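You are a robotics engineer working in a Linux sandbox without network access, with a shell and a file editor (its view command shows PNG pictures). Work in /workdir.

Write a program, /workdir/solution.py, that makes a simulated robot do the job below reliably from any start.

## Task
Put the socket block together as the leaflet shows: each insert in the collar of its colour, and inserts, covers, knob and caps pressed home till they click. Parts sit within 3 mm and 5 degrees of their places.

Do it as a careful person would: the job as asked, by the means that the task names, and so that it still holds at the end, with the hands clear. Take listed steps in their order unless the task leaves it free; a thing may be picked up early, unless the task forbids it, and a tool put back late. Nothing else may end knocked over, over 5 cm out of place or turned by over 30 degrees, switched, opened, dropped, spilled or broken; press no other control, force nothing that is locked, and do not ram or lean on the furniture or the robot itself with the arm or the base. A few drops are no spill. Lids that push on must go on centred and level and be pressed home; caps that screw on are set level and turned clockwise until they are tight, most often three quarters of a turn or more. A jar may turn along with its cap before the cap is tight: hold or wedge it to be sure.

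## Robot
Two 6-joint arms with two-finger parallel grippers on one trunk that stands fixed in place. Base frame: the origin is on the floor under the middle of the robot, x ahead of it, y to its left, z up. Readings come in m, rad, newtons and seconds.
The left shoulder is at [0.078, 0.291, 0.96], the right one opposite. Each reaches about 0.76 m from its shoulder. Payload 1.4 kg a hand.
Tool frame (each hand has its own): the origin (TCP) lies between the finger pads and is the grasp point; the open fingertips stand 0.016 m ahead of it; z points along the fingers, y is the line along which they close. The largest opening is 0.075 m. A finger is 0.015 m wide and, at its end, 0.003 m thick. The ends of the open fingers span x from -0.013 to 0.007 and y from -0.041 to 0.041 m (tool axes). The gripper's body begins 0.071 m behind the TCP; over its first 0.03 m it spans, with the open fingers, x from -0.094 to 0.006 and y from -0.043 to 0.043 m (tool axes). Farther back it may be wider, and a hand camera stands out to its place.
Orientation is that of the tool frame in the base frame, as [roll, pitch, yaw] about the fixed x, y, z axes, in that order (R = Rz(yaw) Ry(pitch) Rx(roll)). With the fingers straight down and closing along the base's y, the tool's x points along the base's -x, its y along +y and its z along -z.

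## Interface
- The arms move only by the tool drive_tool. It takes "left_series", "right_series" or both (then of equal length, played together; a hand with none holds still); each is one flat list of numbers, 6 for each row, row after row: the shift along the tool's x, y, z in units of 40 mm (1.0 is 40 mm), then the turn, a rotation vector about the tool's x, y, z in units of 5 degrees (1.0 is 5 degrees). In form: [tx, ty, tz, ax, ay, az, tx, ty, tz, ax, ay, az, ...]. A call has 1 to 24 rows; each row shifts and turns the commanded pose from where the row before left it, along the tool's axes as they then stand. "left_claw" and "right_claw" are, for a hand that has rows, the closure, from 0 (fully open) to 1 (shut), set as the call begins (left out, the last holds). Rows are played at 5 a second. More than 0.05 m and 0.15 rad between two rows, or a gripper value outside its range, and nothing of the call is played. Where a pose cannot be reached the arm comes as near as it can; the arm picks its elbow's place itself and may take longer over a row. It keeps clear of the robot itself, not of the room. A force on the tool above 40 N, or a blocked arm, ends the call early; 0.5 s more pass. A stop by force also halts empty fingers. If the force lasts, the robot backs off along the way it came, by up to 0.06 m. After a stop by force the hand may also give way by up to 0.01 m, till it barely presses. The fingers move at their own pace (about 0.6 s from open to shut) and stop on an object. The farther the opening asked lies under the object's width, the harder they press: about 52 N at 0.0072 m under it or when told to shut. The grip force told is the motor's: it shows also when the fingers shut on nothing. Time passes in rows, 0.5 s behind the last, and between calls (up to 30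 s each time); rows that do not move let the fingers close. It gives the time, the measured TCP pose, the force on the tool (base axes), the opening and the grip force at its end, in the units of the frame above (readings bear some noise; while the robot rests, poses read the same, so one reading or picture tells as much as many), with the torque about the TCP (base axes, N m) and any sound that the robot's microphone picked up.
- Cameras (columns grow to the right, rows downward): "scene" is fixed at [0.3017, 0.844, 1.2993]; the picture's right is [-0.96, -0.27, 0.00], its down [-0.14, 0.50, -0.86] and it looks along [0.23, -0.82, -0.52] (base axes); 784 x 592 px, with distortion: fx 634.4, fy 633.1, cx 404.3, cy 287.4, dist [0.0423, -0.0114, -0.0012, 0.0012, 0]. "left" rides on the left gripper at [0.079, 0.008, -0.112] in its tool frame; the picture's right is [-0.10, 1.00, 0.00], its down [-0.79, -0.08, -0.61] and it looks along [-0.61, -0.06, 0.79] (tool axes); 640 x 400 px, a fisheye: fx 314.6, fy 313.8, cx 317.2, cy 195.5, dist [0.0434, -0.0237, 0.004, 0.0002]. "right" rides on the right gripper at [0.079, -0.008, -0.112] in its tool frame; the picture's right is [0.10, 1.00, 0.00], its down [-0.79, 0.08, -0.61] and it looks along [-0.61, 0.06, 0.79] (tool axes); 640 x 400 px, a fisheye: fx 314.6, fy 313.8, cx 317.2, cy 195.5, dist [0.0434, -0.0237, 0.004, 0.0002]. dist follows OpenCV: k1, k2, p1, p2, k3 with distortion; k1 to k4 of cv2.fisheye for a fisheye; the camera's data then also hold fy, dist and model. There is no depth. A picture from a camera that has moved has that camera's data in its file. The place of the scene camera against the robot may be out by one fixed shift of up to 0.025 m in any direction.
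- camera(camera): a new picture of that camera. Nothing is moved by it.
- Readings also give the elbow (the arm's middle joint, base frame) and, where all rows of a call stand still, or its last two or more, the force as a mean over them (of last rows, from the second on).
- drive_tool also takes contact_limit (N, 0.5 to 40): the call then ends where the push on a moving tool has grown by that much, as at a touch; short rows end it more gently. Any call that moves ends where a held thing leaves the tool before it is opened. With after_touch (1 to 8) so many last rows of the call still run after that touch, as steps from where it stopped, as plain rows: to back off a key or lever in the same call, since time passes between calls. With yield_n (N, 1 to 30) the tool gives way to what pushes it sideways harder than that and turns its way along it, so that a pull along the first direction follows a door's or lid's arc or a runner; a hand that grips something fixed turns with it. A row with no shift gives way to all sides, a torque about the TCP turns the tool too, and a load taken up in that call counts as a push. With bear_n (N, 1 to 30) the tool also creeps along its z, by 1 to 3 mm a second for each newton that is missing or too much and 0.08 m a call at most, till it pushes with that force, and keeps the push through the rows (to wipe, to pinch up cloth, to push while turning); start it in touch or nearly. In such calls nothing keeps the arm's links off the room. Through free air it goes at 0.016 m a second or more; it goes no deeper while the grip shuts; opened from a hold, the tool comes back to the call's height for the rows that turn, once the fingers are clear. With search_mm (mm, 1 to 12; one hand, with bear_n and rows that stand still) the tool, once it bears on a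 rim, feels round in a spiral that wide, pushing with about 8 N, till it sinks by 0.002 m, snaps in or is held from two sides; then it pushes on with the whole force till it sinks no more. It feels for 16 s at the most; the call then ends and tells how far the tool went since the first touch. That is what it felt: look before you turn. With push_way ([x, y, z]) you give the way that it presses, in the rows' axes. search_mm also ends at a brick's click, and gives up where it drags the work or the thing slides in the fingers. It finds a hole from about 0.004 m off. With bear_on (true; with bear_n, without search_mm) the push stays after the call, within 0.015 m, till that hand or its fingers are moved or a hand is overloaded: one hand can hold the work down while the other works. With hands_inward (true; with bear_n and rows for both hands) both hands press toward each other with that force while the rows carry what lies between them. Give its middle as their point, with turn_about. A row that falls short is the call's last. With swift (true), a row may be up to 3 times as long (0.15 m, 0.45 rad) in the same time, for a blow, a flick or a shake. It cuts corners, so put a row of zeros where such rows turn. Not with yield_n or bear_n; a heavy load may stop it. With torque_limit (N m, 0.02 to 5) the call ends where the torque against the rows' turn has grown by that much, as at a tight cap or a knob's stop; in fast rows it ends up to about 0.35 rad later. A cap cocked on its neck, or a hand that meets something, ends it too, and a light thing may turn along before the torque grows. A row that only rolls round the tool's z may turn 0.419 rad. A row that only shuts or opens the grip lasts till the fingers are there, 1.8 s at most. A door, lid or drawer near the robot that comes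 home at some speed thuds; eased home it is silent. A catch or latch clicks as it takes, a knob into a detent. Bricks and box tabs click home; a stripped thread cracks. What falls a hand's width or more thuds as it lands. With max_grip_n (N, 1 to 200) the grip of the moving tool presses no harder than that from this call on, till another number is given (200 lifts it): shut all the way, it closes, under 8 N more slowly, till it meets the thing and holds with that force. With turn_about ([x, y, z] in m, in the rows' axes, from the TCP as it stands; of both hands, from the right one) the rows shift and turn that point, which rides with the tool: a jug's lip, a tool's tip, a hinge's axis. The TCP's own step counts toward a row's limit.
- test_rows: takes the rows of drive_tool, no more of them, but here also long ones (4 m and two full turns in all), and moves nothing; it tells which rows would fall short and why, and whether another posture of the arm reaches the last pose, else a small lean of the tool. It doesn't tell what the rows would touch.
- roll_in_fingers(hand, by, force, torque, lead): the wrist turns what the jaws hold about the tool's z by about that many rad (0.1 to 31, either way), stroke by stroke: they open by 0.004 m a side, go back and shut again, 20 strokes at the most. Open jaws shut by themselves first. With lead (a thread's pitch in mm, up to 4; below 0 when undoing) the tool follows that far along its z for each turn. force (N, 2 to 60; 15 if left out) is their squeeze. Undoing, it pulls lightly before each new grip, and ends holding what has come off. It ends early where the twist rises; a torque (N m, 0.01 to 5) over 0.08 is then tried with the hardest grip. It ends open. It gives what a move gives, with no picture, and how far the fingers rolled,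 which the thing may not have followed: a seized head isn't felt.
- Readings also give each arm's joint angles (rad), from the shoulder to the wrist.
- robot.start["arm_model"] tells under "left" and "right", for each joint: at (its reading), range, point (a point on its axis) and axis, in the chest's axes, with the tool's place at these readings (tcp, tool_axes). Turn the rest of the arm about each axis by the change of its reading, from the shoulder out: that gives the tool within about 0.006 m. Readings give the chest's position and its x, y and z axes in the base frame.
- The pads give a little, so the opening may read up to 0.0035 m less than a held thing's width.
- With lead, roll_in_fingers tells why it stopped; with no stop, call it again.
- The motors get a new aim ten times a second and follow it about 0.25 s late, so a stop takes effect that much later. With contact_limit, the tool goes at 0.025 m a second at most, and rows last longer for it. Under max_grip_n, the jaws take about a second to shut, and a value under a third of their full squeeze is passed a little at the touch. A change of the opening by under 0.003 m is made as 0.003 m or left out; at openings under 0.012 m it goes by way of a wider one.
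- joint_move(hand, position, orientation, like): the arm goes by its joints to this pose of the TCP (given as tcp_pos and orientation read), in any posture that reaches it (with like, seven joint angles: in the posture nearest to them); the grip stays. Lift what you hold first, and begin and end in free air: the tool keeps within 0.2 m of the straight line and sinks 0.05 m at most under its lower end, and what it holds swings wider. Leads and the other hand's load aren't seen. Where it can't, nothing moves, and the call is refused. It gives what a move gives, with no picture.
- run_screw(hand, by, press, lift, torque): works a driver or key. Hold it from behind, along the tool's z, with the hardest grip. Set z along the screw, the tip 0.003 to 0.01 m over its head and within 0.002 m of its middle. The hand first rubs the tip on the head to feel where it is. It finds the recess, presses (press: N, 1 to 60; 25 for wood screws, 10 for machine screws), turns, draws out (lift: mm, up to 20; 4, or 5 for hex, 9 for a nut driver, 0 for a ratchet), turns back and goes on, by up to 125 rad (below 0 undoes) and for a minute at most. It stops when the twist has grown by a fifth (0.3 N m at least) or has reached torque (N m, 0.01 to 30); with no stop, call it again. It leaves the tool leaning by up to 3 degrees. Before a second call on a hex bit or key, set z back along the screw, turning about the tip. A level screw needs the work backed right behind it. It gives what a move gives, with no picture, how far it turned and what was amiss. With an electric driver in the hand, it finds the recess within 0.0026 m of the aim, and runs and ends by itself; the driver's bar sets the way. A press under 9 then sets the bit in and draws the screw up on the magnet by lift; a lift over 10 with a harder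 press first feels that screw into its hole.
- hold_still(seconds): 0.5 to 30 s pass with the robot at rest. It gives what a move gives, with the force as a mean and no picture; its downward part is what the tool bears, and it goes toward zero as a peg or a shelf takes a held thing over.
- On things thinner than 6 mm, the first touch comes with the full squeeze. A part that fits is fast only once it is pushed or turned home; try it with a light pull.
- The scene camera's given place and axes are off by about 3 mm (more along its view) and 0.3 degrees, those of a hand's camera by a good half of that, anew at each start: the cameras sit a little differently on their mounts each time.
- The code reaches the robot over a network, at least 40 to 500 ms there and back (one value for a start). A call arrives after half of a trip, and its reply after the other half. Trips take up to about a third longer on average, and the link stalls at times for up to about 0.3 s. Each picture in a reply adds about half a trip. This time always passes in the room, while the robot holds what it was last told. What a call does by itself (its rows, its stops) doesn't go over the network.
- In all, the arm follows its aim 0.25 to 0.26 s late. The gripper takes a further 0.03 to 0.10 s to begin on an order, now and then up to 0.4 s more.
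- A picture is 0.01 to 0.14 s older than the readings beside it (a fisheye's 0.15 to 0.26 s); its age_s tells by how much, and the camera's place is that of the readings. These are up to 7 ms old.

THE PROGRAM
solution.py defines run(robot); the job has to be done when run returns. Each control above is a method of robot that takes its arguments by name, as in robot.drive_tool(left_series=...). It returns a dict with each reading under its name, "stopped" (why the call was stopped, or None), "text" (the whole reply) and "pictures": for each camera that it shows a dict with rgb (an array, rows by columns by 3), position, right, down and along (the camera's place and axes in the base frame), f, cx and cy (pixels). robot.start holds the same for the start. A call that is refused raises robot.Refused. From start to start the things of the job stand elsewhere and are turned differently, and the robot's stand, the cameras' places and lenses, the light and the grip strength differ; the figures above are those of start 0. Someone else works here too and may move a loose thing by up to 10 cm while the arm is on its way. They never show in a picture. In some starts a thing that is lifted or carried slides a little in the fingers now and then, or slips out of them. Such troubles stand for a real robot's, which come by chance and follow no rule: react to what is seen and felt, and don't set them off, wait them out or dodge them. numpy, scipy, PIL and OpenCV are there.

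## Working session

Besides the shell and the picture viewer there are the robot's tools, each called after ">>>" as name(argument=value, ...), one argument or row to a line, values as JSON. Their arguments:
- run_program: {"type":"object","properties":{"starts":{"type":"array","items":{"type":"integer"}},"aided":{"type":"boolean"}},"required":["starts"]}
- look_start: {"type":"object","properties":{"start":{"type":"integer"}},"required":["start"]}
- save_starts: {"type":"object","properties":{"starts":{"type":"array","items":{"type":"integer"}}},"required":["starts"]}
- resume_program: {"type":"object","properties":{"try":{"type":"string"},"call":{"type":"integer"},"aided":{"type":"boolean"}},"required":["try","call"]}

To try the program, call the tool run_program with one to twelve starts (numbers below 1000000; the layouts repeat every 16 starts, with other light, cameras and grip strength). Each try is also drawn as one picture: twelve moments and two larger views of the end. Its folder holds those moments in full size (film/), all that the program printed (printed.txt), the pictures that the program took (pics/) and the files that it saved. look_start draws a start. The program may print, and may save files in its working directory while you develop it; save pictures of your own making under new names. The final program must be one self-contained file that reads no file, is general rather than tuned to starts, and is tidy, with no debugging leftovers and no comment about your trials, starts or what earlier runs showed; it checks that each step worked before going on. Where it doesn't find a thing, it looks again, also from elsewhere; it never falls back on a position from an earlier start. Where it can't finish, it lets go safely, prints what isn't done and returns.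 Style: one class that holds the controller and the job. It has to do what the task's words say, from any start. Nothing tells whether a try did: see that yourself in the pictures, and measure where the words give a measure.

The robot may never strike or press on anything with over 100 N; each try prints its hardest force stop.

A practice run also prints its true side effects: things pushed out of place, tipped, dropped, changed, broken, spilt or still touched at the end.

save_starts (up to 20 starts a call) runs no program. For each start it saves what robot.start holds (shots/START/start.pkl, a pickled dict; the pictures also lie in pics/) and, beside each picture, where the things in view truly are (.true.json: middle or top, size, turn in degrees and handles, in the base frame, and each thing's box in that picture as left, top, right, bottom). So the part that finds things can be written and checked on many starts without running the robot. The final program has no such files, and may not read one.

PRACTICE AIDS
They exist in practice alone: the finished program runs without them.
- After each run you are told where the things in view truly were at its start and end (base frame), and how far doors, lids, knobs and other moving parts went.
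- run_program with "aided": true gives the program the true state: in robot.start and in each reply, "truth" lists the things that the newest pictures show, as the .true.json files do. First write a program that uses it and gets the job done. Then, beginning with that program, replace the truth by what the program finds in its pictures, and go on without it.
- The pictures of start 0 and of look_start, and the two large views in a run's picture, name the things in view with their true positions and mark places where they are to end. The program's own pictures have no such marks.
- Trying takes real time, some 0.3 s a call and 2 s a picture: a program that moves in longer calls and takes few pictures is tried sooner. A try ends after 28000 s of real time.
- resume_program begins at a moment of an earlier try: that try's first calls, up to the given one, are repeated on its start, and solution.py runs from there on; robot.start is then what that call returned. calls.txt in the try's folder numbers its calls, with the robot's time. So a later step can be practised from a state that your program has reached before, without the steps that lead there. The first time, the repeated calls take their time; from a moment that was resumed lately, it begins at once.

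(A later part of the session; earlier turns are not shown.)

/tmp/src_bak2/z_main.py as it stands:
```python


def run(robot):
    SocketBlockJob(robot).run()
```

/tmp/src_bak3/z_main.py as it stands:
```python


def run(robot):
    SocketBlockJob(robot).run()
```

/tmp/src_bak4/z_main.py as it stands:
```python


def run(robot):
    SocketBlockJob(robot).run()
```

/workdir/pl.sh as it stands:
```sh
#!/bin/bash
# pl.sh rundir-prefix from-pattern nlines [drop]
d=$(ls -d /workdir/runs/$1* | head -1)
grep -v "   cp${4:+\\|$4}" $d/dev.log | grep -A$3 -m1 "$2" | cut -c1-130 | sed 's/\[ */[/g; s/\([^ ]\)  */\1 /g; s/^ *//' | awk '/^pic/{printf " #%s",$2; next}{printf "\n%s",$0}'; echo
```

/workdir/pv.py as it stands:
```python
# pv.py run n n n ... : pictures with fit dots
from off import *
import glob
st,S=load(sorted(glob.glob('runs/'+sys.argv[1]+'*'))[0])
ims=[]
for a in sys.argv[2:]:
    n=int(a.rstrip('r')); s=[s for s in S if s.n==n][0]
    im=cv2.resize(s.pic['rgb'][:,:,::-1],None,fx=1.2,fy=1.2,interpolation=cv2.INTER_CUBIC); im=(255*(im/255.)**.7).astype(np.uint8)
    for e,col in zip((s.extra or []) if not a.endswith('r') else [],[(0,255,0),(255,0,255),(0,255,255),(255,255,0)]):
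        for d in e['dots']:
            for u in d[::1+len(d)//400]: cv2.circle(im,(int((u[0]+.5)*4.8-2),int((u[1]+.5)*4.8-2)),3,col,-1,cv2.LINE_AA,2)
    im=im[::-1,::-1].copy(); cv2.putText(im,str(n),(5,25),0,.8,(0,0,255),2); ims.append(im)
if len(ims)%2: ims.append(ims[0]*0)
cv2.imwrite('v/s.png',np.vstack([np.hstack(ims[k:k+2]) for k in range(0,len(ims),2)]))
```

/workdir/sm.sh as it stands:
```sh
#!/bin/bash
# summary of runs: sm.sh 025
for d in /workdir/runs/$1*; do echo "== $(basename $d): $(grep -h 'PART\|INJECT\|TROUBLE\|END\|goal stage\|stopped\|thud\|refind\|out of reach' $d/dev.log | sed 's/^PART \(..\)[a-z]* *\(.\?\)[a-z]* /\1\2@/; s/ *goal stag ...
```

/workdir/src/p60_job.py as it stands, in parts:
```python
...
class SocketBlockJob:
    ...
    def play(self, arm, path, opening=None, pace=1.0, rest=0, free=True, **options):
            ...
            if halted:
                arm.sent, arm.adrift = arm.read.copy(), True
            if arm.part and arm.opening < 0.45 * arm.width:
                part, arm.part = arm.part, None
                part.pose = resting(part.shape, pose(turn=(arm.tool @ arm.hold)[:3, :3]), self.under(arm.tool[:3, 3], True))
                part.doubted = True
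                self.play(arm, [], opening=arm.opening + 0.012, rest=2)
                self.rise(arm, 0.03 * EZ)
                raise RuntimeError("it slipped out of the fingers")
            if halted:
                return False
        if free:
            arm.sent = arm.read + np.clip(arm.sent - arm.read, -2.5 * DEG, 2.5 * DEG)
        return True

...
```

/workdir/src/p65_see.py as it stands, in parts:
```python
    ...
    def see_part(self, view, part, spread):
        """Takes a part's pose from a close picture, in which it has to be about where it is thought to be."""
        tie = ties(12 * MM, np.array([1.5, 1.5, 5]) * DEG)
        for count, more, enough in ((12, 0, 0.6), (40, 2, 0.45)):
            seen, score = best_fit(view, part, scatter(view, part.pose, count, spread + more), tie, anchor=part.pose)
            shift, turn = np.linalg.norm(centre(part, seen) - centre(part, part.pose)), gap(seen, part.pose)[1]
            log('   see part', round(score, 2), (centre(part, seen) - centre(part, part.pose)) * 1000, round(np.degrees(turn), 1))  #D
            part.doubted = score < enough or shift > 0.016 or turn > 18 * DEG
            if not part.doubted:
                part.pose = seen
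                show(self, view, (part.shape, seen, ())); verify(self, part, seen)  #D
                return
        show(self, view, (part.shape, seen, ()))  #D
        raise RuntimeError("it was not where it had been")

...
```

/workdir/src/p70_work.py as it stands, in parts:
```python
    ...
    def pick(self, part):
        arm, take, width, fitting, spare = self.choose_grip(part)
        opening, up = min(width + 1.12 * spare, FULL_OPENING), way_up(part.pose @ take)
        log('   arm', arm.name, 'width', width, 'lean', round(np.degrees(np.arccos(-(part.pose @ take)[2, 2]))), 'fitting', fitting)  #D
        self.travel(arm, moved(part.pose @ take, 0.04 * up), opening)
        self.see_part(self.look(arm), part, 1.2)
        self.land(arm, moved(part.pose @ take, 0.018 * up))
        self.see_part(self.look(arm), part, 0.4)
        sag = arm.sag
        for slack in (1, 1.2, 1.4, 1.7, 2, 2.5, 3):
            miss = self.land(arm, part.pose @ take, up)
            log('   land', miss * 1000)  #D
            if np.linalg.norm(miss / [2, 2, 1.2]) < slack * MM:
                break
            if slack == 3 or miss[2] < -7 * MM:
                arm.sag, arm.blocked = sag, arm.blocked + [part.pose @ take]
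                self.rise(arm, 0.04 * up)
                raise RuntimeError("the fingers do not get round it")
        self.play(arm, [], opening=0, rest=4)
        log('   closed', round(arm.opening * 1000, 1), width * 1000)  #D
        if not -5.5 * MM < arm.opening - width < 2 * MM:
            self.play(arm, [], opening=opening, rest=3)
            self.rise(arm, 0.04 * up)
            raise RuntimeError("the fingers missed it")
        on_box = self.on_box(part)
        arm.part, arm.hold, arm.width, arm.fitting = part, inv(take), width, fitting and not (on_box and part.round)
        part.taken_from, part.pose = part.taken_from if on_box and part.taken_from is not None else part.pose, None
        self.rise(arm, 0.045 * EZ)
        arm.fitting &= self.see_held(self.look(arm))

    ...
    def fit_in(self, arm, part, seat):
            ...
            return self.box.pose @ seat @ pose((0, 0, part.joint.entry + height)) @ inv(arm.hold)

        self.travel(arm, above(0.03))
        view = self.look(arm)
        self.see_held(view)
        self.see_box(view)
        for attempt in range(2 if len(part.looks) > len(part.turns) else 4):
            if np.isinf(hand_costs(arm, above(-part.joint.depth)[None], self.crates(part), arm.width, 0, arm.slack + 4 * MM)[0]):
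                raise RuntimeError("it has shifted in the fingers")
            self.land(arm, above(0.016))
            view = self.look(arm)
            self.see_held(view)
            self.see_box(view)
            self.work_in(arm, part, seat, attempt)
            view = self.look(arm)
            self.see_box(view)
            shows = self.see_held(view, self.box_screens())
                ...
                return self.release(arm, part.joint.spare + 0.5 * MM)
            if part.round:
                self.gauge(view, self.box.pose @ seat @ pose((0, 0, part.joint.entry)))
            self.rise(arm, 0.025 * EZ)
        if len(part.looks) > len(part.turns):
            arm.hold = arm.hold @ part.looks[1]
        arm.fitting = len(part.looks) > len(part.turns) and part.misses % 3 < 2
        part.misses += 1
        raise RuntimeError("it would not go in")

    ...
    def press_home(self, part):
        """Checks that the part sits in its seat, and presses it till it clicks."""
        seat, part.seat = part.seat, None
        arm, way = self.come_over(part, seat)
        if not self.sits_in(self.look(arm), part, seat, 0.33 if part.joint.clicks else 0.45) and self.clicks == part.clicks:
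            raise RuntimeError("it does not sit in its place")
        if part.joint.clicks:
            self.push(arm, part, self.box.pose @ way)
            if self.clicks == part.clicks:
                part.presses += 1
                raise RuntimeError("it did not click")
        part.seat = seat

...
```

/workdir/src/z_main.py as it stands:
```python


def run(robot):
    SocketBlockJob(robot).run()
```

>>> run_program(
  starts=[60,61,62,63,64,65,66,67,68,69,70,71],
  aided=true,
)

```text
start 60: the program ran to its end; ended at 1239 s after 567 calls; force stops 0; side effects: none; picture: runs/040_start60/film.png
truly, at the start (base frame, m): wall box middle [0.477, -0.039, 0.777], turned -90.0 degrees; cover frame middle [0.415, 0.184, 0.765], turned 0.0 degrees; switch insert middle [0.389, 0.049, 0.773], turned -90.0 degrees; socket insert middle [0.378, -0.329, 0.761], turned -56.0 degrees; timer insert middle [0.369, -0.026, 0.773], turned -20.0 degrees; switch cover middle [0.281, -0.022, 0.76], turned 26.0 degrees; socket cover middle [0.25, 0.065, 0.759], turned 104.0 degrees; timer cover middle [0.512, -0.287, 0.761], turned -71.0 degrees; timer knob middle [0.284, -0.262, 0.76], turned -142.0 degrees; blanking cap middle [0.335, -0.211, 0.763], turned -72.0 degrees; blanking cap middle [0.272, -0.215, 0.763], turned -105.0 degrees; brown parts board middle [0.403, -0.024, 0.751], turned -90.0 degrees
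truly, at the end (base frame, m): wall box middle [0.476, -0.039, 0.777], turned -90.0 degrees; cover frame middle [0.477, -0.039, 0.802], turned 90.0 degrees; switch cover middle [0.476, 0.032, 0.814], turned 91.0 degrees; socket cover middle [0.477, -0.039, 0.817], turned 90.0 degrees; timer cover middle [0.477, -0.11, 0.818], turned 90.0 degrees; timer knob middle [0.477, -0.11, 0.829], turned 170.0 degrees; blanking cap middle [0.477, -0.168, 0.801], turned 106.0 degrees; blanking cap middle [0.476, 0.09, 0.8], turned -113.0 degrees; tart middle [0.516, 0.383, 0.754], turned 147.0 degrees; tart middle [0.6, 0.383, 0.754], turned -99.0 degrees; baking tray middle [0.6, 0.424, 0.744], turned 90.0 degrees
truly, parts that move: pizza box left front ear turns from 90 (shut) to 0 (open) degrees: -0 at the start, -0 to -0 on the way, -0 at the end; pizza box inner wall turns from 90 (shut) to 0 (open) degrees: 0 at the start, 0 to 0 on the way, 0 at the end; pizza box front wall turns from 90 (shut) to 0 (open) degrees: -0 at the start, -0 to -0 on the way, -0 at the end

start 61: the program ran to its end; ended at 1293 s after 640 calls; force stops 0; side effects: none; picture: runs/040_start61/film.png
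truly, at the start (base frame, m): wall box middle [0.527, -0.026, 0.777], turned -91.0 degrees; cover frame middle [0.468, 0.198, 0.765], turned -1.0 degrees; switch insert middle [0.439, 0.075, 0.773], turned -91.0 degrees; socket insert middle [0.428, -0.043, 0.773], turned -114.0 degrees; timer insert middle [0.296, -0.105, 0.769], turned 2.0 degrees; switch cover middle [0.324, -0.016, 0.76], turned -95.0 degrees; socket cover middle [0.356, 0.081, 0.762], turned -91.0 degrees; timer cover middle [0.547, -0.249, 0.764], turned -67.0 degrees; timer knob middle [0.321, -0.204, 0.76], turned -171.0 degrees; blanking cap middle [0.332, -0.3, 0.752], turned 96.0 degrees; blanking cap middle [0.417, -0.343, 0.751], turned 38.0 degrees; brown parts board middle [0.453, -0.01, 0.751], turned -91.0 degrees
truly, at the end (base frame, m): wall box middle [0.527, -0.027, 0.777], turned -91.0 degrees; cover frame middle [0.527, -0.027, 0.802], turned 89.0 degrees; switch cover middle [0.528, 0.044, 0.814], turned -91.0 degrees; socket cover middle [0.526, -0.026, 0.817], turned -91.0 degrees; timer cover middle [0.526, -0.098, 0.818], turned -91.0 degrees; timer knob middle [0.526, -0.098, 0.829], turned 165.0 degrees; blanking cap middle [0.525, -0.155, 0.801], turned -125.0 degrees; blanking cap middle [0.529, 0.102, 0.8], turned -74.0 degrees; tart middle [0.516, 0.466, 0.754], turned 90.0 degrees; tart middle [0.516, 0.383, 0.754], turned 147.0 degrees; tart middle [0.6, 0.466, 0.754], turned -156.0 degrees; tart middle [0.6, 0.383, 0.754], turned -99.0 degrees; baking tray middle [0.6, 0.424, 0.744], turned 90.0 degrees; pizza box inner wall middle [0.6, 0.565, 0.741], turned to 0.0 degrees (shut 90.0, open 0.0); pizza box wall top middle [0.6, 0.59, 0.741], turned to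 0.0 degrees (shut 90.0, open 0.0); pizza box front wall middle [0.6, 0.616, 0.741], turned to -0.0 degrees (shut 90.0, open 0.0)
truly, parts that move: pizza box left front ear turns from 90 (shut) to 0 (open) degrees: -0 at the start, -0 to -0 on the way, -0 at the end; pizza box inner wall turns from 90 (shut) to 0 (open) degrees: 0 at the start, 0 to 0 on the way, 0 at the end; pizza box wall top turns from 90 (shut) to 0 (open) degrees: 0 at the start, 0 to 0 on the way, 0 at the end; pizza box front wall turns from 90 (shut) to 0 (open) degrees: -0 at the start, -0 to -0 on the way, -0 at the end

start 62: the program ran to its end; ended at 664 s after 249 calls; force stops 0; side effects: none; picture: runs/040_start62/film.png
truly, at the start (base frame, m): wall box middle [0.565, 0.129, 0.777], turned -97.0 degrees; cover frame middle [0.532, 0.358, 0.765], turned -7.0 degrees; switch insert middle [0.49, 0.239, 0.773], turned -97.0 degrees; socket insert middle [0.598, -0.08, 0.773], turned 40.0 degrees; timer insert middle [0.369, 0.07, 0.773], turned -151.0 degrees; switch cover middle [0.357, 0.173, 0.76], turned -177.0 degrees; socket cover middle [0.378, 0.271, 0.762], turned -89.0 degrees; timer cover middle [0.446, -0.002, 0.764], turned -30.0 degrees; timer knob middle [0.393, -0.072, 0.76], turned 45.0 degrees; blanking cap middle [0.46, -0.111, 0.751], turned -67.0 degrees; blanking cap middle [0.45, 0.127, 0.763], turned 152.0 degrees; brown parts board middle [0.494, 0.153, 0.751], turned -97.0 degrees; tart middle [0.566, 0.483, 0.754], turned 147.0 degrees
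truly, at the end (base frame, m): wall box middle [0.565, 0.129, 0.777], turned -97.0 degrees; cover frame middle [0.532, 0.358, 0.765], turned -7.0 degrees; switch insert middle [0.49, 0.239, 0.773], turned -97.0 degrees; socket insert middle [0.559, 0.128, 0.819], turned 122.0 degrees; timer insert middle [0.369, 0.07, 0.773], turned -151.0 degrees; switch cover middle [0.357, 0.173, 0.76], turned -177.0 degrees; socket cover middle [0.378, 0.271, 0.762], turned -89.0 degrees; timer cover middle [0.446, -0.002, 0.764], turned -30.0 degrees; timer knob middle [0.393, -0.072, 0.76], turned 45.0 degrees; blanking cap middle [0.46, -0.111, 0.751], turned -67.0 degrees; blanking cap middle [0.45, 0.127, 0.763], turned 152.0 degrees; tart middle [0.566, 0.483, 0.754], turned 147.0 degrees; tart middle [0.566, 0.566, 0.754], turned 90.0 degrees; brown parts board middle [0.494, 0.153, 0.751], turned -97.0 degrees; pizza box left front ear middle [0.531, 0.714, 0.741], turned to -0.0 degrees (shut 90.0, open 0.0); tart middle [0.65, 0.483, 0.754], turned -99.0 degrees
truly, parts that move: pizza box left front ear turns from 90 (shut) to 0 (open) degrees: -0 at the start, -0 to -0 on the way, -0 at the end
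Stopped, as it is nowhere to be seen. Not put on: socket insert, switch insert, timer insert, frame, socket cover, switch cover, timer cover, knob, cap, cap

start 63: the program ran to its end; ended at 1787 s after 896 calls; force stops 0; side effects: none; picture: runs/040_start63/film.png
truly, at the start (base frame, m): wall box middle [0.584, 0.095, 0.777], turned -90.0 degrees; cover frame middle [0.522, 0.318, 0.765], turned 0.0 degrees; switch insert middle [0.483, -0.058, 0.773], turned 14.0 degrees; socket insert middle [0.447, -0.173, 0.761], turned -37.0 degrees; timer insert middle [0.495, 0.11, 0.773], turned -90.0 degrees; switch cover middle [0.361, 0.165, 0.758], turned 165.0 degrees; socket cover middle [0.507, 0.412, 0.75], turned -17.0 degrees; timer cover middle [0.446, 0.021, 0.764], turned -20.0 degrees; timer knob middle [0.319, -0.138, 0.748], turned -68.0 degrees; blanking cap middle [0.425, -0.043, 0.763], turned 0.0 degrees; blanking cap middle [0.686, -0.135, 0.751], turned 17.0 degrees; brown parts board middle [0.51, 0.11, 0.751], turned -90.0 degrees
truly, at the end (base frame, m): wall box middle [0.583, 0.095, 0.777], turned -90.0 degrees; cover frame middle [0.584, 0.096, 0.802], turned -90.0 degrees; switch cover middle [0.583, 0.167, 0.814], turned 90.0 degrees; socket cover middle [0.583, 0.095, 0.817], turned -90.0 degrees; timer cover middle [0.583, 0.025, 0.818], turned 90.0 degrees; timer knob middle [0.583, 0.025, 0.829], turned -136.0 degrees; blanking cap middle [0.583, 0.224, 0.801], turned 12.0 degrees; blanking cap middle [0.583, -0.034, 0.8], turned 38.0 degrees; tart middle [0.616, 0.533, 0.754], turned 147.0 degrees; tart middle [0.616, 0.616, 0.754], turned 90.0 degrees

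start 64: the program ran to its end; ended at 1112 s after 475 calls; force stops 0; side effects: none; picture: runs/040_start64/film.png
truly, at the start (base frame, m): wall box middle [0.596, 0.132, 0.777], turned -98.0 degrees; cover frame middle [0.564, 0.362, 0.765], turned -8.0 degrees; switch insert middle [0.521, 0.243, 0.773], turned -98.0 degrees; socket insert middle [0.38, 0.081, 0.773], turned 39.0 degrees; timer insert middle [0.383, -0.1, 0.768], turned -52.0 degrees; switch cover middle [0.452, 0.175, 0.76], turned 153.0 degrees; socket cover middle [0.4, 0.275, 0.762], turned -139.0 degrees; timer cover middle [0.499, -0.197, 0.752], turned -166.0 degrees; timer knob middle [0.601, -0.093, 0.76], turned -136.0 degrees; blanking cap middle [0.622, -0.183, 0.751], turned -112.0 degrees; blanking cap middle [0.413, -0.042, 0.763], turned 59.0 degrees; brown parts board middle [0.525, 0.157, 0.751], turned -98.0 degrees
truly, at the end (base frame, m): wall box middle [0.595, 0.132, 0.777], turned -98.0 degrees; cover frame middle [0.595, 0.133, 0.802], turned -98.0 degrees; switch cover middle [0.605, 0.203, 0.814], turned 82.0 degrees; socket cover middle [0.596, 0.132, 0.817], turned -98.0 degrees; timer cover middle [0.586, 0.062, 0.818], turned -98.0 degrees; timer knob middle [0.586, 0.062, 0.829], turned -151.0 degrees; blanking cap middle [0.578, 0.005, 0.8], turned -56.0 degrees; blanking cap middle [0.612, 0.26, 0.8], turned -34.0 degrees; tart middle [0.616, 0.533, 0.754], turned 147.0 degrees; brown parts board middle [0.524, 0.157, 0.751], turned -98.0 degrees

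start 65: the program ran to its end; ended at 1309 s after 667 calls; force stops 0; side effects: none; picture: runs/040_start65/film.png
truly, at the start (base frame, m): wall box middle [0.611, 0.056, 0.777], turned -89.0 degrees; cover frame middle [0.545, 0.278, 0.765], turned 1.0 degrees; switch insert middle [0.514, 0.133, 0.773], turned -68.0 degrees; socket insert middle [0.357, -0.03, 0.76], turned -106.0 degrees; timer insert middle [0.465, -0.035, 0.773], turned 115.0 degrees; switch cover middle [0.415, 0.076, 0.76], turned 48.0 degrees; socket cover middle [0.437, 0.158, 0.762], turned -89.0 degrees; timer cover middle [0.439, -0.21, 0.759], turned -135.0 degrees; timer knob middle [0.554, -0.232, 0.748], turned -115.0 degrees; blanking cap middle [0.525, -0.045, 0.763], turned -171.0 degrees; blanking cap middle [0.64, -0.154, 0.763], turned -61.0 degrees; brown parts board middle [0.536, 0.07, 0.751], turned -89.0 degrees
truly, at the end (base frame, m): wall box middle [0.61, 0.056, 0.777], turned -89.0 degrees; cover frame middle [0.61, 0.056, 0.802], turned 91.0 degrees; switch cover middle [0.608, 0.127, 0.814], turned 91.0 degrees; socket cover middle [0.61, 0.056, 0.817], turned -89.0 degrees; timer cover middle [0.611, -0.015, 0.818], turned 91.0 degrees; timer knob middle [0.611, -0.015, 0.829], turned -136.0 degrees; blanking cap middle [0.607, 0.185, 0.8], turned 131.0 degrees; blanking cap middle [0.612, -0.073, 0.8], turned -110.0 degrees; tart middle [0.616, 0.483, 0.754], turned 147.0 degrees; tart middle [0.616, 0.566, 0.754], turned 90.0 degrees

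start 66: the program ran to its end; ended at 1052 s after 555 calls; force stops 0; side effects: none; picture: runs/040_start66/film.png
truly, at the start (base frame, m): wall box middle [0.58, -0.054, 0.777], turned -88.0 degrees; cover frame middle [0.488, 0.211, 0.765], turned -1.0 degrees; switch insert middle [0.428, 0.105, 0.773], turned 114.0 degrees; socket insert middle [0.382, -0.278, 0.761], turned 149.0 degrees; timer insert middle [0.427, 0.304, 0.761], turned -161.0 degrees; switch cover middle [0.376, 0.004, 0.76], turned -91.0 degrees; socket cover middle [0.331, 0.121, 0.762], turned 104.0 degrees; timer cover middle [0.337, -0.087, 0.764], turned -113.0 degrees; timer knob middle [0.434, 0.01, 0.76], turned -6.0 degrees; blanking cap middle [0.485, -0.23, 0.763], turned 59.0 degrees; blanking cap middle [0.29, -0.204, 0.751], turned -75.0 degrees; brown parts board middle [0.474, 0.003, 0.751], turned -91.0 degrees
truly, at the end (base frame, m): wall box middle [0.579, -0.054, 0.777], turned -87.0 degrees; cover frame middle [0.58, -0.054, 0.802], turned 93.0 degrees; timer insert middle [0.583, -0.125, 0.793], turned -87.0 degrees; switch cover middle [0.576, 0.017, 0.814], turned -87.0 degrees; socket cover middle [0.579, -0.054, 0.817], turned 93.0 degrees; timer cover middle [0.583, -0.125, 0.818], turned -87.0 degrees; timer knob middle [0.583, -0.125, 0.829], turned 0.0 degrees; blanking cap middle [0.573, 0.075, 0.8], turned 160.0 degrees; blanking cap middle [0.585, -0.183, 0.8], turned -129.0 degrees; tart middle [0.566, 0.433, 0.754], turned 147.0 degrees; tart middle [0.65, 0.433, 0.754], turned -99.0 degrees; baking tray middle [0.65, 0.474, 0.744], turned 90.0 degrees
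truly, parts that move: pizza box left front ear turns from 90 (shut) to 0 (open) degrees: -0 at the start, -0 to -0 on the way, -0 at the end

start 67: the program ran to its end; ended at 1271 s after 595 calls; force stops 0; side effects: sb knob on the floor; picture: runs/040_start67/film.png
truly, at the start (base frame, m): wall box middle [0.642, -0.029, 0.777], turned -78.0 degrees; cover frame middle [0.492, 0.247, 0.765], turned 7.0 degrees; switch insert middle [0.48, 0.122, 0.773], turned -83.0 degrees; socket insert middle [0.345, -0.183, 0.76], turned 104.0 degrees; timer insert middle [0.386, -0.086, 0.773], turned 123.0 degrees; switch cover middle [0.395, 0.005, 0.76], turned 49.0 degrees; socket cover middle [0.361, 0.103, 0.762], turned 6.0 degrees; timer cover middle [0.536, -0.338, 0.752], turned 160.0 degrees; timer knob middle [0.438, -0.22, 0.76], turned -163.0 degrees; blanking cap middle [0.466, -0.111, 0.763], turned -8.0 degrees; blanking cap middle [0.487, -0.029, 0.763], turned -120.0 degrees; brown parts board middle [0.505, 0.039, 0.751], turned -83.0 degrees
truly, at the end (base frame, m): wall box middle [0.642, -0.029, 0.777], turned -78.0 degrees; cover frame middle [0.645, -0.029, 0.802], turned 102.0 degrees; switch cover middle [0.63, 0.04, 0.815], turned 102.0 degrees; socket cover middle [0.646, -0.029, 0.816], turned -78.0 degrees; timer cover middle [0.661, -0.099, 0.817], turned 103.0 degrees; blanking cap middle [0.466, -0.111, 0.763], turned -8.0 degrees; blanking cap middle [0.487, -0.029, 0.763], turned -120.0 degrees; tart middle [0.616, 0.466, 0.754], turned 90.0 degrees; tart middle [0.616, 0.383, 0.754], turned 147.0 degrees; pizza box left front ear middle [0.581, 0.614, 0.741], turned to -0.0 degrees (shut 90.0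, open 0.0)
truly, parts that move: pizza box left front ear turns from 90 (shut) to 0 (open) degrees: -0 at the start, -0 to -0 on the way, -0 at the end
Stopped, as it is nowhere to be seen. Not put on: knob, cap, cap

start 68: the program ran to its end; ended at 1170 s after 535 calls; force stops 0; side effects: none; picture: runs/040_start68/film.png
truly, at the start (base frame, m): wall box middle [0.484, 0.095, 0.777], turned -90.0 degrees; cover frame middle [0.422, 0.318, 0.765], turned 0.0 degrees; switch insert middle [0.391, 0.405, 0.761], turned 64.0 degrees; socket insert middle [0.306, -0.187, 0.76], turned 164.0 degrees; timer insert middle [0.257, 0.291, 0.77], turned 12.0 degrees; switch cover middle [0.334, 0.117, 0.76], turned -117.0 degrees; socket cover middle [0.382, 0.215, 0.762], turned -114.0 degrees; timer cover middle [0.259, 0.008, 0.761], turned -70.0 degrees; timer knob middle [0.442, -0.166, 0.748], turned 118.0 degrees; blanking cap middle [0.234, -0.062, 0.751], turned 169.0 degrees; blanking cap middle [0.37, -0.026, 0.763], turned -67.0 degrees; brown parts board middle [0.41, 0.11, 0.751], turned -90.0 degrees; tart middle [0.516, 0.533, 0.754], turned 147.0 degrees; tart middle [0.6, 0.533, 0.754], turned -99.0 degrees; tart middle [0.516, 0.616, 0.754], turned 90.0 degrees
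truly, at the end (base frame, m): wall box middle [0.484, 0.095, 0.777], turned -90.0 degrees; cover frame middle [0.484, 0.095, 0.802], turned -90.0 degrees; switch cover middle [0.484, 0.166, 0.814], turned -90.0 degrees; socket cover middle [0.484, 0.095, 0.817], turned -90.0 degrees; timer cover middle [0.484, 0.024, 0.818], turned -90.0 degrees; timer knob middle [0.484, 0.024, 0.829], turned 62.0 degrees; blanking cap middle [0.484, -0.034, 0.8], turned 34.0 degrees; tart middle [0.516, 0.533, 0.754], turned 147.0 degrees; tart middle [0.516, 0.616, 0.754], turned 90.0 degrees; tart middle [0.6, 0.533, 0.754], turned -99.0 degrees; baking tray middle [0.6, 0.574, 0.744], turned 90.0 degrees; tart middle [0.6, 0.616, 0.754], turned -156.0 degrees; brown parts board middle [0.41, 0.11, 0.751], turned -90.0 degrees; pizza box left front ear middle [0.481, 0.764, 0.741], turned to -0.0 degrees (shut 90.0, open 0.0)
truly, parts that move: pizza box left front ear turns from 90 (shut) to 0 (open) degrees: -0 at the start, -0 to -0 on the way, -0 at the end

start 69: the program ran to its end; ended at 856 s after 373 calls; force stops 0; side effects: none; picture: runs/040_start69/film.png
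truly, at the start (base frame, m): wall box middle [0.518, 0.131, 0.777], turned -84.0 degrees; cover frame middle [0.434, 0.346, 0.765], turned 6.0 degrees; switch insert middle [0.419, 0.141, 0.773], turned -127.0 degrees; socket insert middle [0.437, 0.052, 0.773], turned -84.0 degrees; timer insert middle [0.426, -0.173, 0.761], turned 38.0 degrees; switch cover middle [0.355, -0.141, 0.756], turned -61.0 degrees; socket cover middle [0.324, 0.215, 0.762], turned -108.0 degrees; timer cover middle [0.315, -0.034, 0.763], turned -121.0 degrees; timer knob middle [0.402, -0.038, 0.76], turned 96.0 degrees; blanking cap middle [0.597, -0.073, 0.763], turned -86.0 degrees; blanking cap middle [0.524, -0.191, 0.751], turned 4.0 degrees; brown parts board middle [0.443, 0.138, 0.751], turned -84.0 degrees
truly, at the end (base frame, m): wall box middle [0.518, 0.131, 0.777], turned -84.0 degrees; cover frame middle [0.616, 0.139, 0.75], turned -85.0 degrees; switch cover middle [0.511, 0.201, 0.814], turned -85.0 degrees; socket cover middle [0.518, 0.131, 0.817], turned -84.0 degrees; timer cover middle [0.525, 0.06, 0.818], turned -84.0 degrees; timer knob middle [0.674, 0.129, 0.754], turned 125.0 degrees; blanking cap middle [0.597, -0.073, 0.763], turned -86.0 degrees; blanking cap middle [0.524, -0.191, 0.751], turned 4.0 degrees; tart middle [0.566, 0.533, 0.754], turned 147.0 degrees; tart middle [0.566, 0.616, 0.754], turned 90.0 degrees; brown parts board middle [0.443, 0.138, 0.751], turned -84.0 degrees; tart middle [0.65, 0.533, 0.754], turned -99.0 degrees
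Stopped, as no grip takes it to its place. Not put on: knob, cap, cap

start 70: the program ran to its end; ended at 707 s after 233 calls; force stops 0; side effects: none; picture: runs/040_start70/film.png
truly, at the start (base frame, m): wall box middle [0.538, 0.011, 0.777], turned -85.0 degrees; cover frame middle [0.456, 0.227, 0.765], turned 5.0 degrees; switch insert middle [0.425, 0.119, 0.773], turned -79.0 degrees; socket insert middle [0.41, -0.215, 0.773], turned -111.0 degrees; timer insert middle [0.54, -0.323, 0.761], turned -170.0 degrees; switch cover middle [0.351, 0.022, 0.76], turned -85.0 degrees; socket cover middle [0.325, 0.121, 0.762], turned 7.0 degrees; timer cover middle [0.345, -0.076, 0.764], turned -18.0 degrees; timer knob middle [0.336, -0.248, 0.755], turned -74.0 degrees; blanking cap middle [0.453, -0.009, 0.763], turned 76.0 degrees; blanking cap middle [0.412, -0.345, 0.751], turned -76.0 degrees; brown parts board middle [0.463, 0.019, 0.751], turned -85.0 degrees
truly, at the end (base frame, m): wall box middle [0.538, 0.011, 0.777], turned -85.0 degrees; cover frame middle [0.456, 0.227, 0.765], turned 5.0 degrees; switch insert middle [0.425, 0.119, 0.773], turned -79.0 degrees; socket insert middle [0.543, 0.008, 0.821], turned -94.0 degrees; timer insert middle [0.54, -0.323, 0.761], turned -170.0 degrees; switch cover middle [0.351, 0.022, 0.76], turned -85.0 degrees; socket cover middle [0.325, 0.121, 0.762], turned 7.0 degrees; timer cover middle [0.345, -0.076, 0.764], turned -18.0 degrees; timer knob middle [0.336, -0.248, 0.755], turned -74.0 degrees; blanking cap middle [0.453, -0.009, 0.763], turned 76.0 degrees; blanking cap middle [0.412, -0.345, 0.751], turned -76.0 degrees; tart middle [0.566, 0.466, 0.754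], turned 90.0 degrees; tart middle [0.566, 0.383, 0.754], turned 147.0 degrees; pizza box left front ear middle [0.531, 0.614, 0.741], turned to -0.0 degrees (shut 90.0, open 0.0); tart middle [0.65, 0.383, 0.754], turned -99.0 degrees; baking tray middle [0.65, 0.424, 0.744], turned 90.0 degrees
truly, parts that move: pizza box left front ear turns from 90 (shut) to 0 (open) degrees: -0 at the start, -0 to -0 on the way, -0 at the end
Stopped, as it is nowhere to be seen. Not put on: socket insert, switch insert, timer insert, frame, socket cover, switch cover, timer cover, knob, cap, cap

start 71: the program ran to its end; ended at 1249 s after 645 calls; force stops 0; side effects: none; picture: runs/040_start71/film.png
truly, at the start (base frame, m): wall box middle [0.525, 0.043, 0.777], turned -94.0 degrees; cover frame middle [0.48, 0.271, 0.765], turned -4.0 degrees; switch insert middle [0.444, 0.15, 0.773], turned -94.0 degrees; socket insert middle [0.456, -0.216, 0.767], turned 55.0 degrees; timer insert middle [0.341, -0.127, 0.773], turned 92.0 degrees; switch cover middle [0.354, 0.072, 0.76], turned -94.0 degrees; socket cover middle [0.312, 0.216, 0.76], turned -31.0 degrees; timer cover middle [0.33, -0.031, 0.764], turned -165.0 degrees; timer knob middle [0.328, -0.197, 0.748], turned -120.0 degrees; blanking cap middle [0.437, -0.032, 0.763], turned -4.0 degrees; blanking cap middle [0.396, -0.081, 0.763], turned 22.0 degrees; brown parts board middle [0.452, 0.064, 0.751], turned -94.0 degrees
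truly, at the end (base frame, m): wall box middle [0.524, 0.044, 0.777], turned -94.0 degrees; cover frame middle [0.525, 0.044, 0.802], turned 85.0 degrees; switch cover middle [0.53, 0.114, 0.814], turned -94.0 degrees; socket cover middle [0.524, 0.044, 0.817], turned 85.0 degrees; timer cover middle [0.519, -0.027, 0.818], turned 85.0 degrees; timer knob middle [0.519, -0.027, 0.829], turned 80.0 degrees; blanking cap middle [0.515, -0.085, 0.8], turned 43.0 degrees; blanking cap middle [0.535, 0.172, 0.801], turned -30.0 degrees; tart middle [0.516, 0.483, 0.754], turned 147.0 degrees; tart middle [0.516, 0.566, 0.754], turned 90.0 degrees; tart middle [0.6, 0.483, 0.754], turned -99.0 degrees; pizza box left front ear middle [0.481, 0.714, 0.741], turned to -0.0 degrees (shut 90.0, open 0.0); baking tray middle [0.6, 0.524, 0.744], turned 90.0 degrees; tart middle [0.6, 0.566, 0.754], turned -156.0 degrees
truly, parts that move: pizza box left front ear turns from 90 (shut) to 0 (open) degrees: -0 at the start, -0 to -0 on the way, -0 at the end
```

```bash
cd /workdir; ./sm.sh 040 | sed 's/it slipped out of the fingers/slip/g; s/it would not go in/notin/g; s/it does not sit in its place/notsit/g; s/it was not where it had been/notthere/g; s/the fingers do not get round it/blocked/g; s/no grip takes it to its place/nogrip/g; s/it has shifted in the fingers/shifted/g'
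```

```text
== 040_start60: soi@28 <drop> !slip 44 swi@80 <drop> !slip 96 tii@141 <drop> !slip 157 fr@194 <slide> soc@237 stage <slide> swc@293 <slide> MEND switch cover 5 1 tic@375 kn@412 <drop> !slip 429 ca@467 ca@499 <drop> !slip 516 stage END [] 567 1238.7  
== 040_start61: soi@28 <slide> swi@64 <slide> tii@112 fr@148 158 ['the held thing left the tool; the  !slip 161 <drop> !slip 183 !notsit 196 !notsit 208 !the fingers missed it 253 !the fingers missed it 264 !the fingers missed it 288 !blocked 297 soc@343 <slide> MEND socket cover 4 1 swc@399 tic@434 <slide> 446 ['heard: thud', 'the held thing left !slip 449 kn@490 <slide> ca@522 <drop> !slip 537 stage ca@588 stage <slide> END [] 640 1292.8  
== 040_start62: soi@28 stage <drop> !slip 61 END ['socket insert', 'switch insert', '  Stopped, as it is nowhere to be seen. Not put on: socket insert, switch insert, timer insert, frame, socket cover, switch cover, timer cover, knob, cap, cap
== 040_start63: soi@28 !notthere 34 stage <drop> !slip 68 swi@112 <slide> tii@149 <drop> !slip 164 fr@200 soc@222 <slide> swc@259 <drop> !slip 274 stage tic@333 <drop> !slip 348 !notin 511 stage kn@554 <drop> !slip 570 stage stage ca@719 <drop> !slip 736 stage ca@785 stage <slide> !notin 856 stage END [] 896 1786.8  
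== 040_start64: soi@28 swi@66 tii@109 stage <slide> fr@165 soc@189 <drop> !slip 204 swc@245 tic@280 stage kn@334 ca@369 <drop> !slip 385 !notsit 389 stage ca@442 END [] 475 1111.3  
== 040_start65: soi@28 <slide> swi@66 <drop> !slip 81 tii@151 <slide> fr@188 <slide> soc@222 swc@258 <slide> tic@292 <drop> !slip 310 !notin 442 stage kn@485 <slide> !shifted 497 stage ca@536 <drop> !slip 553 !blocked 575 stage ca@634 END [] 667 1308.7  
== 040_start66: soi@28 <slide> swi@64 <slide> tii@101 stage fr@157 <slide> soc@184 swc@218 <slide> !notin 278 stage tic@318 !notin 353 stage kn@396 <slide> ca@428 <drop> !slip 443 stage ca@493 stage END [] 555 1051.9  
== 040_start67: soi@28 stage <drop> !slip 60 !blocked 76 stage swi@138 tii@174 fr@211 soc@239 stage <slide> !shifted 273 stage swc@316 tic@352 kn@388 <drop> 402 ['heard: thud, thud'] !slip 404 END ['knob', 'cap', 'cap'] 595 1270.9  Stopped, as it is nowhere to be seen. Not put on: knob, cap, cap
== 040_start68: soi@28 swi@66 tii@109 <drop> !slip 124 fr@225 soc@249 swc@283 <slide> tic@330 stage <slide> !notin 381 kn@407 <slide> ca@448 ca@482 stage END [] 535 1170.2  
== 040_start69: soi@28 <slide> swi@77 tii@119 fr@157 <drop> !slip 172 soc@176 <slide> swc@213 <slide>    refind box 0.57 [-1.8 -1.3 -0.4] !the box was not where it had been 227 tic@251 <drop> !slip 266 !notin 300 kn@327 <drop> !slip 342 !nogrip 350 !nogrip 352 !nogrip 354 !nogrip 356 !nogrip 358 !nogrip 360 !nogrip 362 !nogrip 364 !nogrip 366 !nogrip 368 !nogrip 370 !nogrip 372 END ['knob', 'cap', 'cap'] 373 855.5  Stopped, as nogrip. Not put on: knob, cap, cap
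== 040_start70: soi@28 <drop> !slip 43 END ['socket insert', 'switch insert', '  Stopped, as it is nowhere to be seen. Not put on: socket insert, switch insert, timer insert, frame, socket cover, switch cover, timer cover, knob, cap, cap
== 040_start71: soi@28 <slide> !notin 86 stage swi@135 <slide> tii@171 fr@209 <slide> 221 ['the held thing left the tool; the  !slip 224 MEND timer insert 3 2 296 ['the arm was blocked (hand on somet MEND switch insert 3 2 MEND socket insert 4 2 soc@320 swc@356 tic@390 !notin 427 kn@451 <drop> 465 ['heard: thud'] !slip 468 stage stage ca@544 <slide> ca@576 <drop> !slip 594 stage END [] 645 1248.9  
```

```bash
cd /workdir && ./pl.sh 040_start69 "INJECT drop" 12 'land\|truth' | cut -c1-110; ./pl.sh 040_start62 "INJECT drop" 26 'land\|see box\|wide' | cut -c1-110;  ./pl.sh 040_start70 "INJECT drop" 20 'land\|see box\|wide' | cut -c1-110; python3 pv.py 040_start69 174 176; cp v/s.png v/a.png; python3 pv.py 040_start62 63 69; cp v/s.png v/b.png; python3 pv.py 040_start70 45 51; python3 -c "
import cv2,numpy as np
cv2.imwrite('v/s.png',cv2.resize(np.vstack([cv2.imread('v/'+k+'.png') for k in 'abs']),None,fx=.85,fy=.85,interpolation=cv2.INTER_AREA))"
```

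```text
INJECT drop [17.9 -13.2 36.0]
TROUBLE it slipped out of the fingers 172
see box 0.76 [-0.4 -1.0 -0.0] [-0.3 0.1 -0.4] #174
sits 0.49 [-0.1 -0.1 -3.6] #174
seat off [-0.1 -0.1 -3.6] [1.2 -0.0 -0.0]
press left 13 0.08
see box 0.77 [-0.7 -0.3 -0.3] [0.2 0.1 0.1] #176
sits 0.5 [-0.0 -0.0 -3.7] #176
seat off [-0.0 -0.0 -3.7] [1.2 -0.1 0.0]

INJECT drop [18.8 15.1 33.1]
TROUBLE it slipped out of the fingers 61 #63
sits 0.14 [0.0 0.0 14.2] #63 #63
inspect 0.05 [-18.1 3.3 0.5] tilt 160 False
truth [4.4 23.1 6.2] tilt 160 66 yaw 34
found [('socket insert', 0.0)]
found [('socket insert', 0.0)] #69
sits 0.16 [0.0 0.0 0.7] #69 #69
inspect 0.09 [-18.3 -3.1 3.7] tilt 92 False
truth [4.2 16.7 9.4] tilt 92 66 yaw 66
found [('socket insert', 0.0), ('switch insert', 0.68), ('timer insert', 0.72), ('frame', 0.61), ('socket cove
found [('socket insert', 0.0)] #97
sits 0.15 [-0.0 -0.0 -1.6] #97 #97
inspect 0.01 [8.6 -0.1 -3.1] tilt 82 False
truth [31.0 19.7 2.6] tilt 82 66 yaw -71
found [('socket insert', 0.0), ('switch insert', 0.66), ('timer insert', 0.72), ('frame', 0.62), ('socket cove
found [('socket insert', 0.0)] #125

INJECT drop [-13.3 3.0 42.9]
TROUBLE it slipped out of the fingers 43 #45
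sits 0.16 [-0.1 -0.0 27.6] #45 #45
inspect 0.2 [0.9 -9.2 3.3] tilt 168 False
truth [-20.5 -3.5 7.1] tilt 168 46 yaw 4
found [('socket insert', 0.0)]
found [('socket insert', 0.0)] #53
sits 0.2 [-0.0 -0.0 0.8] #53 #53
inspect 0.14 [6.8 -6.4 0.5] tilt 94 False
truth [-14.6 -0.7 4.3] tilt 94 46 yaw 45
found [('socket insert', 0.0), ('switch insert', 0.66), ('timer insert', 0.72), ('frame', 0.5), ('socket cover
found [('socket insert', 0.0)] #81
sits 0.28 [-0.1 -0.0 30.1] #81Traceback (most recent call last):
  File "/workdir/pv.py", line 7, in <module>
    n=int(a.rstrip('r')); s=[s for s in S if s.n==n][0]
                            ~~~~~~~~~~~~~~~~~~~~~~~~^^^
IndexError: list index out of range
```

```bash
cd /workdir && ls && wc -l src/*.py && cat build.sh
```

```text
__pycache__
build.sh
core.py
dev.log
devlib.py
dims.py
ed.py
fake.py
held.py
lg.sh
off.py
old_core.py
par.sh
par2.sh
par3.sh
pics
pl.sh
pv.py
pz.py
rel.py
rep.py
runs
shots
sm.sh
solution.py
src
st1.py
st2.py
start0
sv.py
t1.py
t10.py
t11.py
t12.py
t13.py
t14.py
t15.py
t16.py
t17.py
t18.py
t19.py
t2.py
t20.py
t21.py
t22.py
t23.py
t24.py
t25.py
t26.py
t27.py
t28.py
t29.py
t3.py
t30.py
t31.py
t32.py
t33.py
t34.py
t35.py
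t36.py
t37.py
t38.py
t4.py
t40.py
t41.py
t42.py
t43.py
t5.py
t6.py
t7.py
t8.py
t9.py
tools_truth.py
v
vs.py
vv.py
x1.py
x2.py
x3.py
x4.py
x5.py
xl.sh
    82 src/dev_base.py
    68 src/p0_head.py
   113 src/p1_shape.py
    73 src/p1b_parts.py
   193 src/p2_view.py
   175 src/p3_find.py
   158 src/p4_arm.py
   118 src/p5_plan.py
   171 src/p60_job.py
   326 src/p65_see.py
   330 src/p70_work.py
     4 src/z_main.py
  1811 total
#!/bin/bash
# build.sh dev [checkpoint.pkl nparts] | build.sh final
cd /workdir
if [ "$1" = final ]; then cat src/p[0-9]*.py src/z_main.py | grep -v '#D$' > solution.py
else cat src/p[0-9]*.py src/dev_base.py > solution.py; [ -n "$2" ] && echo "RESUME='$(realpath $2)'; RESUME_PARTS=${3:-10}" >> solution.py; fi
python3 -m py_compile solution.py
```

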